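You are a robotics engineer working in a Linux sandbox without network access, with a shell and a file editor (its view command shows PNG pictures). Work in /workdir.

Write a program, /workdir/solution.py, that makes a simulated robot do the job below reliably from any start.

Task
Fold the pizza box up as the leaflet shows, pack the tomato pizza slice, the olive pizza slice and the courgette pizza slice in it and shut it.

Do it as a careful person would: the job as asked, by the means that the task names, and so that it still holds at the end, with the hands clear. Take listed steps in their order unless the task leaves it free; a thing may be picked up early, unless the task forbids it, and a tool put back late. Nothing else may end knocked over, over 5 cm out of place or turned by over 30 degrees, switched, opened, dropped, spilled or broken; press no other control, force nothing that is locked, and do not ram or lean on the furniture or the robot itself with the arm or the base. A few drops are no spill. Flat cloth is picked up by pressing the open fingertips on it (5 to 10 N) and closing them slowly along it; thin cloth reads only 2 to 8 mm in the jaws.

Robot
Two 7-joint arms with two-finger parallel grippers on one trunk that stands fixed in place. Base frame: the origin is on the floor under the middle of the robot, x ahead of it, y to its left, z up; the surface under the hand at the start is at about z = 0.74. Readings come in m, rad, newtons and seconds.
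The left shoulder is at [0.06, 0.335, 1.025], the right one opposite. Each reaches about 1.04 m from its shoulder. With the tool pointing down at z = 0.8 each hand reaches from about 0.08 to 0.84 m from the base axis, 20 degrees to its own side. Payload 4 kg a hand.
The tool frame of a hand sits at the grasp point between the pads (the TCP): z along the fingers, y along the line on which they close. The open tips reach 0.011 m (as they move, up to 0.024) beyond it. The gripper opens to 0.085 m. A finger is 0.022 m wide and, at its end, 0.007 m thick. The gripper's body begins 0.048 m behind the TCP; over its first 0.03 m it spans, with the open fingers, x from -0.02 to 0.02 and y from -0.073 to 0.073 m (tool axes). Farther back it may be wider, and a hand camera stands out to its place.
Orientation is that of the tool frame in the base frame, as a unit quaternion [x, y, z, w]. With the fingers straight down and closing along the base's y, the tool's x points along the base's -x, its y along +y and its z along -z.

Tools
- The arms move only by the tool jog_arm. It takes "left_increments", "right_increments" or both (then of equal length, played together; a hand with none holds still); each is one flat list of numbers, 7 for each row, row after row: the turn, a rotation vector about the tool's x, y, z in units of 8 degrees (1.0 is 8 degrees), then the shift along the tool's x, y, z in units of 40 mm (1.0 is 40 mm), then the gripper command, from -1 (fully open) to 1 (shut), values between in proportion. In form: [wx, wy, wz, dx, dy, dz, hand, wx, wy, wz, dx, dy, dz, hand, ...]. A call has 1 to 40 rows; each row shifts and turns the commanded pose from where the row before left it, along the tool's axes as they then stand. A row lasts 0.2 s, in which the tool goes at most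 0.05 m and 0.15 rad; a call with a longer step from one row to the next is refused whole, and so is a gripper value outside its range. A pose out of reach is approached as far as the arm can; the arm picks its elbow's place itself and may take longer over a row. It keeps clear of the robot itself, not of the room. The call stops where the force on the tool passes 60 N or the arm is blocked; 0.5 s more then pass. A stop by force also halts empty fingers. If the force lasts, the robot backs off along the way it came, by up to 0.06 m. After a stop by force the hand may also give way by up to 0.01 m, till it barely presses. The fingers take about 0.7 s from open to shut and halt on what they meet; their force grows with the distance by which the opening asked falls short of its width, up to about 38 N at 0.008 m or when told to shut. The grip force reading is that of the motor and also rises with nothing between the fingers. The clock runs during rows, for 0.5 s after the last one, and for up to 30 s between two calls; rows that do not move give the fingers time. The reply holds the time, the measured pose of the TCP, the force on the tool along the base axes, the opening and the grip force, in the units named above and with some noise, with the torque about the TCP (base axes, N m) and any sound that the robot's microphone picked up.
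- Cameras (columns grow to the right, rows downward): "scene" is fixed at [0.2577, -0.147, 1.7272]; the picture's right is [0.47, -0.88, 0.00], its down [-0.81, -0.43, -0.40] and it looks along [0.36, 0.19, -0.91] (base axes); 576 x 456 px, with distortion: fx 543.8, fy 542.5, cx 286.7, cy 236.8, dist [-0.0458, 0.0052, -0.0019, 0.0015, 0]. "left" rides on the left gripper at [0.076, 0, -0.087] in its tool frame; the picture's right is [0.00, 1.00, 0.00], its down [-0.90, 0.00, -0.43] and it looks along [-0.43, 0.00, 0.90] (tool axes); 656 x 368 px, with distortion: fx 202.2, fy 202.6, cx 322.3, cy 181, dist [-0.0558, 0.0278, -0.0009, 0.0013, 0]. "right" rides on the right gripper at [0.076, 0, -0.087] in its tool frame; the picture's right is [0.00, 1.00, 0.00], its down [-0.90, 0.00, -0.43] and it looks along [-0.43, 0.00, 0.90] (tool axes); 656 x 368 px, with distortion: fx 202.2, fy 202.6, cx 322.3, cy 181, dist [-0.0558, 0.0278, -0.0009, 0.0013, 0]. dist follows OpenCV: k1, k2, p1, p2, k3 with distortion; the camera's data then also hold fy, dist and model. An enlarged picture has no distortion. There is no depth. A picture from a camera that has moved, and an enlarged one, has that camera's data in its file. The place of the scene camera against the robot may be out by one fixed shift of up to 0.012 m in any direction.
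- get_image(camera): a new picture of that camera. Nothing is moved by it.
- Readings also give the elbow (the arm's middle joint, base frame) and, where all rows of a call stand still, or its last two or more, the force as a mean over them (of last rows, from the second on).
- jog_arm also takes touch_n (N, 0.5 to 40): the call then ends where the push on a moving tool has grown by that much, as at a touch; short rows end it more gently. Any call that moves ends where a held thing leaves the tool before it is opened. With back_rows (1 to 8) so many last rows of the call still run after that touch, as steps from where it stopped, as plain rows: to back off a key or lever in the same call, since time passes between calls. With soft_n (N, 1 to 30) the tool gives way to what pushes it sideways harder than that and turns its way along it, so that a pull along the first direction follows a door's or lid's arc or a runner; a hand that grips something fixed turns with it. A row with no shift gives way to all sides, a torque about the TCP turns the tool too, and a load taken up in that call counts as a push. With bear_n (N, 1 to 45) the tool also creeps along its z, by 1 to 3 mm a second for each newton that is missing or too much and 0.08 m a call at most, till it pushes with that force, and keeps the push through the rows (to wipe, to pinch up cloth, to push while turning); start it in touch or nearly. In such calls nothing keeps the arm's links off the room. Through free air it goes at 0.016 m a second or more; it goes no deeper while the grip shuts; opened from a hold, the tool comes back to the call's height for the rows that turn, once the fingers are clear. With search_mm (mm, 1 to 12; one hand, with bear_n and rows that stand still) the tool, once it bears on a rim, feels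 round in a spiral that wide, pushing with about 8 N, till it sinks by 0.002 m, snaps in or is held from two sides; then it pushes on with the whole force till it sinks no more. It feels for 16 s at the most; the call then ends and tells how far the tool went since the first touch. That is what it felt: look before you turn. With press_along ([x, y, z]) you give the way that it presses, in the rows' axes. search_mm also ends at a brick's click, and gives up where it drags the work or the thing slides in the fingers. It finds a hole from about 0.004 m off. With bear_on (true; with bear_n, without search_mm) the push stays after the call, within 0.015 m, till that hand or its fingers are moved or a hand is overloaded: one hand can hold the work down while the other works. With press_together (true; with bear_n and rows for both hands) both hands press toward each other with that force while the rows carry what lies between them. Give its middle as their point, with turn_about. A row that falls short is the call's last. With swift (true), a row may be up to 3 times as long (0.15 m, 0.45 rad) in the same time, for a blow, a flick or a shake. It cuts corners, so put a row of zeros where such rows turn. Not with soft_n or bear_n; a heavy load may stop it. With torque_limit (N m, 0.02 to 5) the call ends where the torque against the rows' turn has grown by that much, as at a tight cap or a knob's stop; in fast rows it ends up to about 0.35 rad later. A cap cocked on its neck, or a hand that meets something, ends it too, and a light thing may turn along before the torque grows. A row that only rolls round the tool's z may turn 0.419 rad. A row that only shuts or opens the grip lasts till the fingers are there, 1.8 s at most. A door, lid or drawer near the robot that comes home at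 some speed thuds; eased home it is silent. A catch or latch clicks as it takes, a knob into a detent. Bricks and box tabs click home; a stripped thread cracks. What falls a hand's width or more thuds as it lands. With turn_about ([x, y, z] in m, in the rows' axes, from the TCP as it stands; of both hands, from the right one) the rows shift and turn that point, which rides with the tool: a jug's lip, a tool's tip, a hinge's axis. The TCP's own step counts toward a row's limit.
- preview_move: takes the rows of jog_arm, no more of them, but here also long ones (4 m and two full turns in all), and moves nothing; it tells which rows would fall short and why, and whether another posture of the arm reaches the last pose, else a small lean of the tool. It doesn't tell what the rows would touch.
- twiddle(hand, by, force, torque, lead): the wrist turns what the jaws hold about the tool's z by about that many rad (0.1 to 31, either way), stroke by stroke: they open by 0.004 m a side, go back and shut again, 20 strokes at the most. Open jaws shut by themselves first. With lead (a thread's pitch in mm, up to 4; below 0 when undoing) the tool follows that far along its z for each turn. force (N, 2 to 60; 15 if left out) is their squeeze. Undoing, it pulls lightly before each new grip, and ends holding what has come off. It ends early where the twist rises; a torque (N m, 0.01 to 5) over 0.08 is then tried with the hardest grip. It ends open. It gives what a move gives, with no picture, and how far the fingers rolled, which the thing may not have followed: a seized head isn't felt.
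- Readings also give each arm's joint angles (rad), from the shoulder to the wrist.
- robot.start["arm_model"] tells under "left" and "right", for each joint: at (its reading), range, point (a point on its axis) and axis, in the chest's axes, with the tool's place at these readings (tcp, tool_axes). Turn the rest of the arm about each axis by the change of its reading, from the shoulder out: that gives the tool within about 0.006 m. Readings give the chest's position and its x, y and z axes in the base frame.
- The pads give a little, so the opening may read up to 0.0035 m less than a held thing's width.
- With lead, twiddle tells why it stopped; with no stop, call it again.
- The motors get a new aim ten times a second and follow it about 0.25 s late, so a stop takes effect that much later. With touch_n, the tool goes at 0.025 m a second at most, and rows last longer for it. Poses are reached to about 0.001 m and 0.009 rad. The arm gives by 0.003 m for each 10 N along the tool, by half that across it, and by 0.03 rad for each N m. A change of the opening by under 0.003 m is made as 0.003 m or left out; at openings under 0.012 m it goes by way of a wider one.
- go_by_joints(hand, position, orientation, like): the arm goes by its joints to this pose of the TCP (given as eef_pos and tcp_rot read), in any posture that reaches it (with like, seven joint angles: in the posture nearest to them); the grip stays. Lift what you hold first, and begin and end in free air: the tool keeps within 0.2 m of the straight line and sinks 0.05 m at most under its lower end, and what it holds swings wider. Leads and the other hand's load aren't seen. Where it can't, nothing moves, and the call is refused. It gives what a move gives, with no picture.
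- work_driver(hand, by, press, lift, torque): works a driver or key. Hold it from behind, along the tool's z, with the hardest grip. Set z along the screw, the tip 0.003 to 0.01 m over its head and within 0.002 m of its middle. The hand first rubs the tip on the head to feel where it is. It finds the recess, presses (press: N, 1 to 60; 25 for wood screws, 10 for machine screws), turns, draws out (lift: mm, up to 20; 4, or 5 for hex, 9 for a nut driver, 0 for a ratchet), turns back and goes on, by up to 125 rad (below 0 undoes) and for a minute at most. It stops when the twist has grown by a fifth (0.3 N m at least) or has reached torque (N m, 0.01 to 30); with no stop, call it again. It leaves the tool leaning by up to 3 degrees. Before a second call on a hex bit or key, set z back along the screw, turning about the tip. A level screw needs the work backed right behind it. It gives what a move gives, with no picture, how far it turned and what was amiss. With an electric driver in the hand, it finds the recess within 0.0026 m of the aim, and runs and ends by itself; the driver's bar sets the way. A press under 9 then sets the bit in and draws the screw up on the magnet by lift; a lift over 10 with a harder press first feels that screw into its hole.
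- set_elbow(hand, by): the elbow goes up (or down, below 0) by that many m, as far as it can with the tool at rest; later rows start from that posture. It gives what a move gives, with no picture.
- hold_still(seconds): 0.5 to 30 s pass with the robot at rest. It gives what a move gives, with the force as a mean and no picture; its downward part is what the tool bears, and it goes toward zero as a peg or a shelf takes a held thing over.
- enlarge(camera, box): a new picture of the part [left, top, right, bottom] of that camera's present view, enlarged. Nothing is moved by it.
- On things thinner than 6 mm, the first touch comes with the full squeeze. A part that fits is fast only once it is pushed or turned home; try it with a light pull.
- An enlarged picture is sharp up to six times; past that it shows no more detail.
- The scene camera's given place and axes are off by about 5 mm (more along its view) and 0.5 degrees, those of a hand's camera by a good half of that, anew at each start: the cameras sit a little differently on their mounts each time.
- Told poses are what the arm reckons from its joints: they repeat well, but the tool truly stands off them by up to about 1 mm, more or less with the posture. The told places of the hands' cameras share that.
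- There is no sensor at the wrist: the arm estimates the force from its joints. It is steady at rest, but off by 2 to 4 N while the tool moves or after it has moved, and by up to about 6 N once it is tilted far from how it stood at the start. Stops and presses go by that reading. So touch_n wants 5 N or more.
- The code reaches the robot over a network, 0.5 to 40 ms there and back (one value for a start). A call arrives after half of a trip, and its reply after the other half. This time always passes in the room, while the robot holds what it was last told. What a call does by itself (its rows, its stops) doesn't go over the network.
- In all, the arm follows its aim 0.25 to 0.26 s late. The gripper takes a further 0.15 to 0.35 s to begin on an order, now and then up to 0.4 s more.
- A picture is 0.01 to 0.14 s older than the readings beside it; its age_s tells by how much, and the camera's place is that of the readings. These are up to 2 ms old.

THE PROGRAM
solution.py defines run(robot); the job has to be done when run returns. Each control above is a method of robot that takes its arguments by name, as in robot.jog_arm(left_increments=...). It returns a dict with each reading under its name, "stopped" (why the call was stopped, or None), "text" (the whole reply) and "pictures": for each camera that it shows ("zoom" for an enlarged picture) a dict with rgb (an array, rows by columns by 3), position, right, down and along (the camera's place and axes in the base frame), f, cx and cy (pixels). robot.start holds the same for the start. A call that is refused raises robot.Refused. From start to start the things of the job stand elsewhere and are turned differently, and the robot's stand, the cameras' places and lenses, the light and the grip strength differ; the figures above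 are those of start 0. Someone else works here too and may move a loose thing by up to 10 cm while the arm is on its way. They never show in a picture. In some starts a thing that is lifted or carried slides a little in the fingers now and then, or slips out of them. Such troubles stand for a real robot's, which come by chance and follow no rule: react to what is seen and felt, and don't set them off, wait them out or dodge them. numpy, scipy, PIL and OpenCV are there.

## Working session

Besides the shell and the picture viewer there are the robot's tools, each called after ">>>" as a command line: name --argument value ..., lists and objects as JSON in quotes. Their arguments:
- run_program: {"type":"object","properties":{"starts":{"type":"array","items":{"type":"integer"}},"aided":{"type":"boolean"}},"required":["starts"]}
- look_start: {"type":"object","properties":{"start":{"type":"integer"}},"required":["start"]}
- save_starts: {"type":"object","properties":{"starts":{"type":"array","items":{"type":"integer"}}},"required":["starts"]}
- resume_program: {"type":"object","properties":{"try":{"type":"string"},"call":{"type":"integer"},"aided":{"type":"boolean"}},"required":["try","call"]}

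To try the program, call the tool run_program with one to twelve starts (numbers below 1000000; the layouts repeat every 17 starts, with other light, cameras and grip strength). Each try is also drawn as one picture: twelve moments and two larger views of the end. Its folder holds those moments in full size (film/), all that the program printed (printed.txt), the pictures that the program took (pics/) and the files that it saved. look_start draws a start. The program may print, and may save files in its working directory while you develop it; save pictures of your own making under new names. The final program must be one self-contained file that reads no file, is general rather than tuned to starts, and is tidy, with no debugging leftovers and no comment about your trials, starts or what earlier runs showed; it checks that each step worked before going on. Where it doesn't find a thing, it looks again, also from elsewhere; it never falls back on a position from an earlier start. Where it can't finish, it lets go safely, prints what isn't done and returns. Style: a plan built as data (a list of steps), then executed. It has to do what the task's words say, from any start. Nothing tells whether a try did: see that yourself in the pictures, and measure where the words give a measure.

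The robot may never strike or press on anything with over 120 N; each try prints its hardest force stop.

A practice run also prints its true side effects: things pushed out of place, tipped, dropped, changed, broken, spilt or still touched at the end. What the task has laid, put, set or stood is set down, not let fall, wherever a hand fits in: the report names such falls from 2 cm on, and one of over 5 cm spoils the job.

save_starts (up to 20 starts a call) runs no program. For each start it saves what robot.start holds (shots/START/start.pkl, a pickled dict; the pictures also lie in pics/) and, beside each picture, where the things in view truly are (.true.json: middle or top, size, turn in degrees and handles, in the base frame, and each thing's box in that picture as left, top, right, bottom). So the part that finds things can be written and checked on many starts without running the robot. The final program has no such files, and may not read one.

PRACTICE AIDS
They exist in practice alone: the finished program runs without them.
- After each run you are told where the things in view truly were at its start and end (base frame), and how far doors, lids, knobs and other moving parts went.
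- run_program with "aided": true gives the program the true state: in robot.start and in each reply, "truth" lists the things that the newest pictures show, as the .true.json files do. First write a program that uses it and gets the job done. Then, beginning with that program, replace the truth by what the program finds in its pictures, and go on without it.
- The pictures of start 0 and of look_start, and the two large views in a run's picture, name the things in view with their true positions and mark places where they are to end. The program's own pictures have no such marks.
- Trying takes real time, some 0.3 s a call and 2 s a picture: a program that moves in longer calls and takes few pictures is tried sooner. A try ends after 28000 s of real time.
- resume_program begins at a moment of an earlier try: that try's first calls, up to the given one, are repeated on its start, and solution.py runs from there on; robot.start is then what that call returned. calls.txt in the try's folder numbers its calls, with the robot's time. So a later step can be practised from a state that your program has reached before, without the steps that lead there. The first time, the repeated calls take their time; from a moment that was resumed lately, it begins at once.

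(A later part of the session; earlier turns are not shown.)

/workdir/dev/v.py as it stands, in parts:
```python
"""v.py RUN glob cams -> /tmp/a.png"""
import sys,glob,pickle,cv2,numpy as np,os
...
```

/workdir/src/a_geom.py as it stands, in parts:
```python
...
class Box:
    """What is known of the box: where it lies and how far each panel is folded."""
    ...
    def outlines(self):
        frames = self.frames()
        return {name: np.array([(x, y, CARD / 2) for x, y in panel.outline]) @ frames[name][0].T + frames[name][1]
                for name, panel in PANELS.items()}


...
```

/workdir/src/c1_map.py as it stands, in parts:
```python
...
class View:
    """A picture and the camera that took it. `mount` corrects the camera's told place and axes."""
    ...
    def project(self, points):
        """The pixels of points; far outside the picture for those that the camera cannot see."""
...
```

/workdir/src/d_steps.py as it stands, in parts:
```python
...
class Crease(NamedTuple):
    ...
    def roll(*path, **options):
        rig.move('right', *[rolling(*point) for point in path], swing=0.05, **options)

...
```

>>> run_program --starts '[1,2,9]' --aided true

```text
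start 1: the program ran to its end; ended at 11 s after 12 calls; force stops 0; side effects: none; picture: runs/057_start1/film.png
truly, at the start (base frame, m): pizza box middle [0.643, 0.27, 0.741], turned 4.0 degrees; tomato pizza slice middle [0.681, -0.099, 0.762], turned -112.0 degrees; pizza box inside top [0.643, 0.272, 0.743], turned 4.0 degrees; olive pizza slice middle [0.751, -0.133, 0.762], turned -118.0 degrees; courgette pizza slice middle [0.821, -0.166, 0.762], turned -119.0 degrees; pizza box left side middle [0.527, 0.262, 0.741], turned to 0.0 degrees (shut 90.0, open 0.0); pizza box left back ear middle [0.519, 0.368, 0.741], turned to 0.0 degrees (shut 90.0, open 0.0); pizza box back wall middle [0.636, 0.377, 0.741], turned to -0.0 degrees (shut 90.0, open 0.0); pizza box left front ear middle [0.535, 0.155, 0.741], turned to -0.0 degrees (shut 90.0, open 0.0); pizza box left lid wing middle [0.522, 0.474, 0.741], turned to 0.0 degrees (shut 90.0, open 0.0); pizza box front wall middle [0.651, 0.163, 0.741], turned to -0.0 degrees (shut 90.0, open 0.0); pizza box lid middle [0.628, 0.479, 0.741], turned to 0.0 degrees (shut 90.0, open 0.0); pizza box wall top middle [0.653, 0.134, 0.741], turned to -0.0 degrees (shut 90.0, open 0.0); pizza box right side middle [0.76, 0.279, 0.741], turned to 0.0 degrees (shut 90.0, open 0.0); pizza box right back ear middle [0.752, 0.385, 0.741], turned to 0.0 degrees (shut 90.0, open 0.0); pizza box inner wall middle [0.655, 0.106, 0.741], turned to -0.0 degrees (shut 90.0, open 0.0)
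truly, at the end (base frame, m): pizza box middle [0.643, 0.27, 0.741], turned 4.0 degrees; tomato pizza slice middle [0.681, -0.099, 0.762], turned -112.0 degrees; pizza box inside top [0.643, 0.272, 0.743], turned 4.0 degrees; olive pizza slice middle [0.751, -0.133, 0.762], turned -118.0 degrees; courgette pizza slice middle [0.821, -0.166, 0.762], turned -119.0 degrees; pizza box back wall middle [0.636, 0.377, 0.741], turned to -0.0 degrees (shut 90.0, open 0.0); pizza box left back ear middle [0.519, 0.368, 0.741], turned to 0.0 degrees (shut 90.0, open 0.0); pizza box lid middle [0.628, 0.479, 0.741], turned to 0.0 degrees (shut 90.0, open 0.0); pizza box left side middle [0.527, 0.262, 0.741], turned to 0.0 degrees (shut 90.0, open 0.0); pizza box right back ear middle [0.752, 0.385, 0.741], turned to 0.0 degrees (shut 90.0, open 0.0); pizza box right side middle [0.76, 0.279, 0.741], turned to 0.0 degrees (shut 90.0, open 0.0); pizza box left lid wing middle [0.522, 0.474, 0.741], turned to 0.0 degrees (shut 90.0, open 0.0); pizza box right lid wing middle [0.734, 0.49, 0.741], turned to 0.0 degrees (shut 90.0, open 0.0); pizza box front wall middle [0.651, 0.163, 0.741], turned to -0.0 degrees (shut 90.0, open 0.0); pizza box left front ear middle [0.535, 0.155, 0.741], turned to -0.0 degrees (shut 90.0, open 0.0); pizza box wall top middle [0.653, 0.134, 0.741], turned to -0.0 degrees (shut 90.0, open 0.0)
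truly, parts that move: pizza box left side turns from 90 (shut) to 0 (open) degrees: 0 at the start, 0 to 0 on the way, 0 at the end; pizza box left back ear turns from 90 (shut) to 0 (open) degrees: 0 at the start, 0 to 0 on the way, 0 at the end; pizza box back wall turns from 90 (shut) to 0 (open) degrees: -0 at the start, -0 to -0 on the way, -0 at the end; pizza box left front ear turns from 90 (shut) to 0 (open) degrees: -0 at the start, -0 to -0 on the way, -0 at the end; pizza box left lid wing turns from 90 (shut) to 0 (open) degrees: 0 at the start, 0 to 0 on the way, 0 at the end; pizza box front wall turns from 90 (shut) to 0 (open) degrees: -0 at the start, -0 to -0 on the way, -0 at the end; pizza box lid turns from 90 (shut) to 0 (open) degrees: 0 at the start, 0 to 0 on the way, 0 at the end; pizza box wall top turns from 90 (shut) to 0 (open) degrees: -0 at the start, -0 to -0 on the way, -0 at the end
find the blank: the work is out of the right arm's reach
find the blank: the work is out of the right arm's reach
find the blank: the work is out of the right arm's reach
Not done: find the blank; slide the blank within easy reach; fold the near side up; fold the far side up; fold the far back ear in; fold the near back ear in; fold the near front ear in; fold the far front ear in; set the near side upright; set the far side upright; crease the inner wall; fold the front wall up, roll the inner wall over and lock it; slide the lid within easy reach; fold the near wing up; fold the far wing up; fold the flap up; lift the lid off the table; fold the back wall up; pack the tomato slice; pack the olive slice; make room for the third slice; pack the courgette slice; shut the lid

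start 2: the program ran to its end; ended at 694 s after 414 calls; force stops 0; side effects: none; picture: runs/057_start2/film.png
truly, at the start (base frame, m): pizza box middle [0.499, 0.014, 0.741], turned -8.0 degrees; tomato pizza slice middle [0.682, -0.265, 0.762], turned 130.0 degrees; pizza box inside top [0.499, 0.016, 0.743], turned -8.0 degrees; olive pizza slice middle [0.619, -0.312, 0.762], turned 124.0 degrees; courgette pizza slice middle [0.556, -0.358, 0.762], turned 123.0 degrees; pizza box back wall middle [0.513, 0.121, 0.741], turned to -0.0 degrees (shut 90.0, open 0.0); pizza box right back ear middle [0.629, 0.104, 0.741], turned to 0.0 degrees (shut 90.0, open 0.0); pizza box right side middle [0.615, -0.001, 0.741], turned to 0.0 degrees (shut 90.0, open 0.0); pizza box lid middle [0.527, 0.222, 0.741], turned to 0.0 degrees (shut 90.0, open 0.0); pizza box left back ear middle [0.397, 0.136, 0.741], turned to 0.0 degrees (shut 90.0, open 0.0); pizza box right lid wing middle [0.633, 0.211, 0.741], turned to 0.0 degrees (shut 90.0, open 0.0); pizza box left side middle [0.383, 0.03, 0.741], turned to 0.0 degrees (shut 90.0, open 0.0); pizza box front wall middle [0.485, -0.092, 0.741], turned to -0.0 degrees (shut 90.0, open 0.0); pizza board middle [0.619, -0.312, 0.746], turned 127.0 degrees; pizza box left lid wing middle [0.422, 0.239, 0.741], turned to 0.0 degrees (shut 90.0, open 0.0); pizza box right front ear middle [0.601, -0.108, 0.741], turned to -0.0 degrees (shut 90.0, open 0.0)
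truly, at the end (base frame, m): pizza box middle [0.521, 0.119, 0.741], turned 0.0 degrees; pizza box wall top middle [0.521, 0.04, 0.792], turned to 93.4 degrees (shut 90.0, open 0.0); pizza box back wall middle [0.521, 0.201, 0.767], turned to 87.5 degrees (shut 90.0, open 0.0); pizza box lid middle [0.521, 0.126, 0.792], turned to 92.9 degrees (shut 90.0, open 0.0); pizza box front wall middle [0.521, 0.037, 0.767], turned to 89.5 degrees (shut 90.0, open 0.0); pizza box left back ear middle [0.459, 0.197, 0.767], turned to 89.5 degrees (shut 90.0, open 0.0); pizza box inner wall middle [0.521, 0.044, 0.767], turned to 85.8 degrees (shut 90.0, open 0.0); pizza box lid flap middle [0.521, 0.048, 0.77], turned to 86.8 degrees (shut 90.0, open 0.0); pizza box left lid wing middle [0.435, 0.123, 0.772], turned to 93.1 degrees (shut 90.0, open 0.0); pizza box right lid wing middle [0.607, 0.123, 0.772], turned to 93.7 degrees (shut 90.0, open 0.0); pizza box left side middle [0.43, 0.119, 0.767], turned to 90.9 degrees (shut 90.0, open 0.0); pizza box right side middle [0.613, 0.119, 0.767], turned to 90.6 degrees (shut 90.0, open 0.0); pizza board middle [0.619, -0.312, 0.746], turned 127.0 degrees; box leaflet middle [0.828, 0.087, 0.873], turned -101.0 degrees
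truly, parts that move: pizza box back wall turns from 90 (shut) to 0 (open) degrees: -0 at the start, -0.2 to 90.5 on the way, 87.5 at the end; pizza box right back ear turns from 90 (shut) to 0 (open) degrees: 0 at the start, -70.4 to 171.3 on the way, 89.5 at the end; pizza box right side turns from 90 (shut) to 0 (open) degrees: 0 at the start, 0 to 158.4 on the way, 90.6 at the end; pizza box lid turns from 90 (shut) to 0 (open) degrees: 0 at the start, 0 to 92.9 on the way, 92.9 at the end; pizza box left back ear turns from 90 (shut) to 0 (open) degrees: 0 at the start, -71.5 to 172 on the way, 89.5 at the end; pizza box right lid wing turns from 90 (shut) to 0 (open) degrees: 0 at the start, 0 to 158.8 on the way, 93.7 at the end; pizza box left side turns from 90 (shut) to 0 (open) degrees: 0 at the start, 0 to 158.7 on the way, 90.9 at the end; pizza box front wall turns from 90 (shut) to 0 (open) degrees: -0 at the start, -0 to 90.7 on the way, 89.5 at the end
pack the courgette slice: the arm stopped: stopped in row 4 (right hand): the held thing left the tool; the commanded pose is now the measured one
pack the courgette slice: the arm stopped: stopped in row 2 (right hand): the held thing left the tool; the commanded pose is now the measured one

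start 9: the program ran to its end; ended at 662 s after 386 calls; force stops 0; side effects: none; picture: runs/057_start9/film.png
truly, at the start (base frame, m): pizza box middle [0.557, 0.192, 0.741], turned -17.0 degrees; tomato pizza slice middle [0.415, -0.247, 0.762], turned -28.0 degrees; pizza box inside top [0.557, 0.193, 0.743], turned -17.0 degrees; olive pizza slice middle [0.455, -0.18, 0.762], turned -34.0 degrees; courgette pizza slice middle [0.495, -0.113, 0.762], turned -34.0 degrees; pizza board middle [0.455, -0.18, 0.746], turned -31.0 degrees; pizza box left side middle [0.444, 0.225, 0.741], turned to 0.0 degrees (shut 90.0, open 0.0); pizza box left front ear middle [0.414, 0.122, 0.741], turned to -0.0 degrees (shut 90.0, open 0.0); pizza box left back ear middle [0.475, 0.327, 0.741], turned to 0.0 degrees (shut 90.0, open 0.0); pizza box front wall middle [0.526, 0.089, 0.741], turned to -0.0 degrees (shut 90.0, open 0.0); pizza box wall top middle [0.518, 0.061, 0.741], turned to -0.0 degrees (shut 90.0, open 0.0); pizza box inner wall middle [0.51, 0.034, 0.741], turned to -0.0 degrees (shut 90.0, open 0.0); pizza box back wall middle [0.587, 0.295, 0.741], turned to -0.0 degrees (shut 90.0, open 0.0); pizza box left lid wing middle [0.515, 0.426, 0.741], turned to 0.0 degrees (shut 90.0, open 0.0); pizza box right side middle [0.669, 0.158, 0.741], turned to 0.0 degrees (shut 90.0, open 0.0); pizza box right front ear middle [0.638, 0.055, 0.741], turned to -0.0 degrees (shut 90.0, open 0.0)
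truly, at the end (base frame, m): pizza box middle [0.532, 0.147, 0.741], turned -1.0 degrees; pizza box wall top middle [0.531, 0.069, 0.792], turned to 93.3 degrees (shut 90.0, open 0.0); pizza box back wall middle [0.534, 0.23, 0.767], turned to 87.6 degrees (shut 90.0, open 0.0); pizza box lid middle [0.533, 0.154, 0.791], turned to 93.4 degrees (shut 90.0, open 0.0); pizza box front wall middle [0.531, 0.065, 0.767], turned to 89.5 degrees (shut 90.0, open 0.0); pizza box inner wall middle [0.531, 0.072, 0.767], turned to 85.9 degrees (shut 90.0, open 0.0); pizza box lid flap middle [0.531, 0.077, 0.769], turned to 86.3 degrees (shut 90.0, open 0.0); pizza box left front ear middle [0.469, 0.07, 0.767], turned to 89.6 degrees (shut 90.0, open 0.0); pizza box right lid wing middle [0.619, 0.15, 0.771], turned to 92.6 degrees (shut 90.0, open 0.0); pizza box left lid wing middle [0.446, 0.153, 0.771], turned to 92.0 degrees (shut 90.0, open 0.0); pizza box right side middle [0.624, 0.145, 0.767], turned to 90.6 degrees (shut 90.0, open 0.0); pizza box left side middle [0.441, 0.149, 0.767], turned to 90.3 degrees (shut 90.0, open 0.0); pizza board middle [0.455, -0.18, 0.746], turned -31.0 degrees; box leaflet middle [0.826, 0.122, 0.873], turned -96.0 degrees
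truly, parts that move: pizza box left side turns from 90 (shut) to 0 (open) degrees: 0 at the start, 0 to 157.8 on the way, 90.3 at the end; pizza box left front ear turns from 90 (shut) to 0 (open) degrees: -0 at the start, -68.7 to 168.2 on the way, 89.6 at the end; pizza box left back ear turns from 90 (shut) to 0 (open) degrees: 0 at the start, -68.6 to 172 on the way, 89.5 at the end; pizza box front wall turns from 90 (shut) to 0 (open) degrees: -0 at the start, -0 to 90.7 on the way, 89.5 at the end; pizza box wall top turns from 90 (shut) to 0 (open) degrees: -0 at the start, -0 to 95 on the way, 93.3 at the end; pizza box inner wall turns from 90 (shut) to 0 (open) degrees: -0 at the start, -0 to 135.4 on the way, 85.9 at the end; pizza box back wall turns from 90 (shut) to 0 (open) degrees: -0 at the start, -0.2 to 90.5 on the way, 87.6 at the end; pizza box left lid wing turns from 90 (shut) to 0 (open) degrees: 0 at the start, 0 to 156.3 on the way, 92 at the end
```

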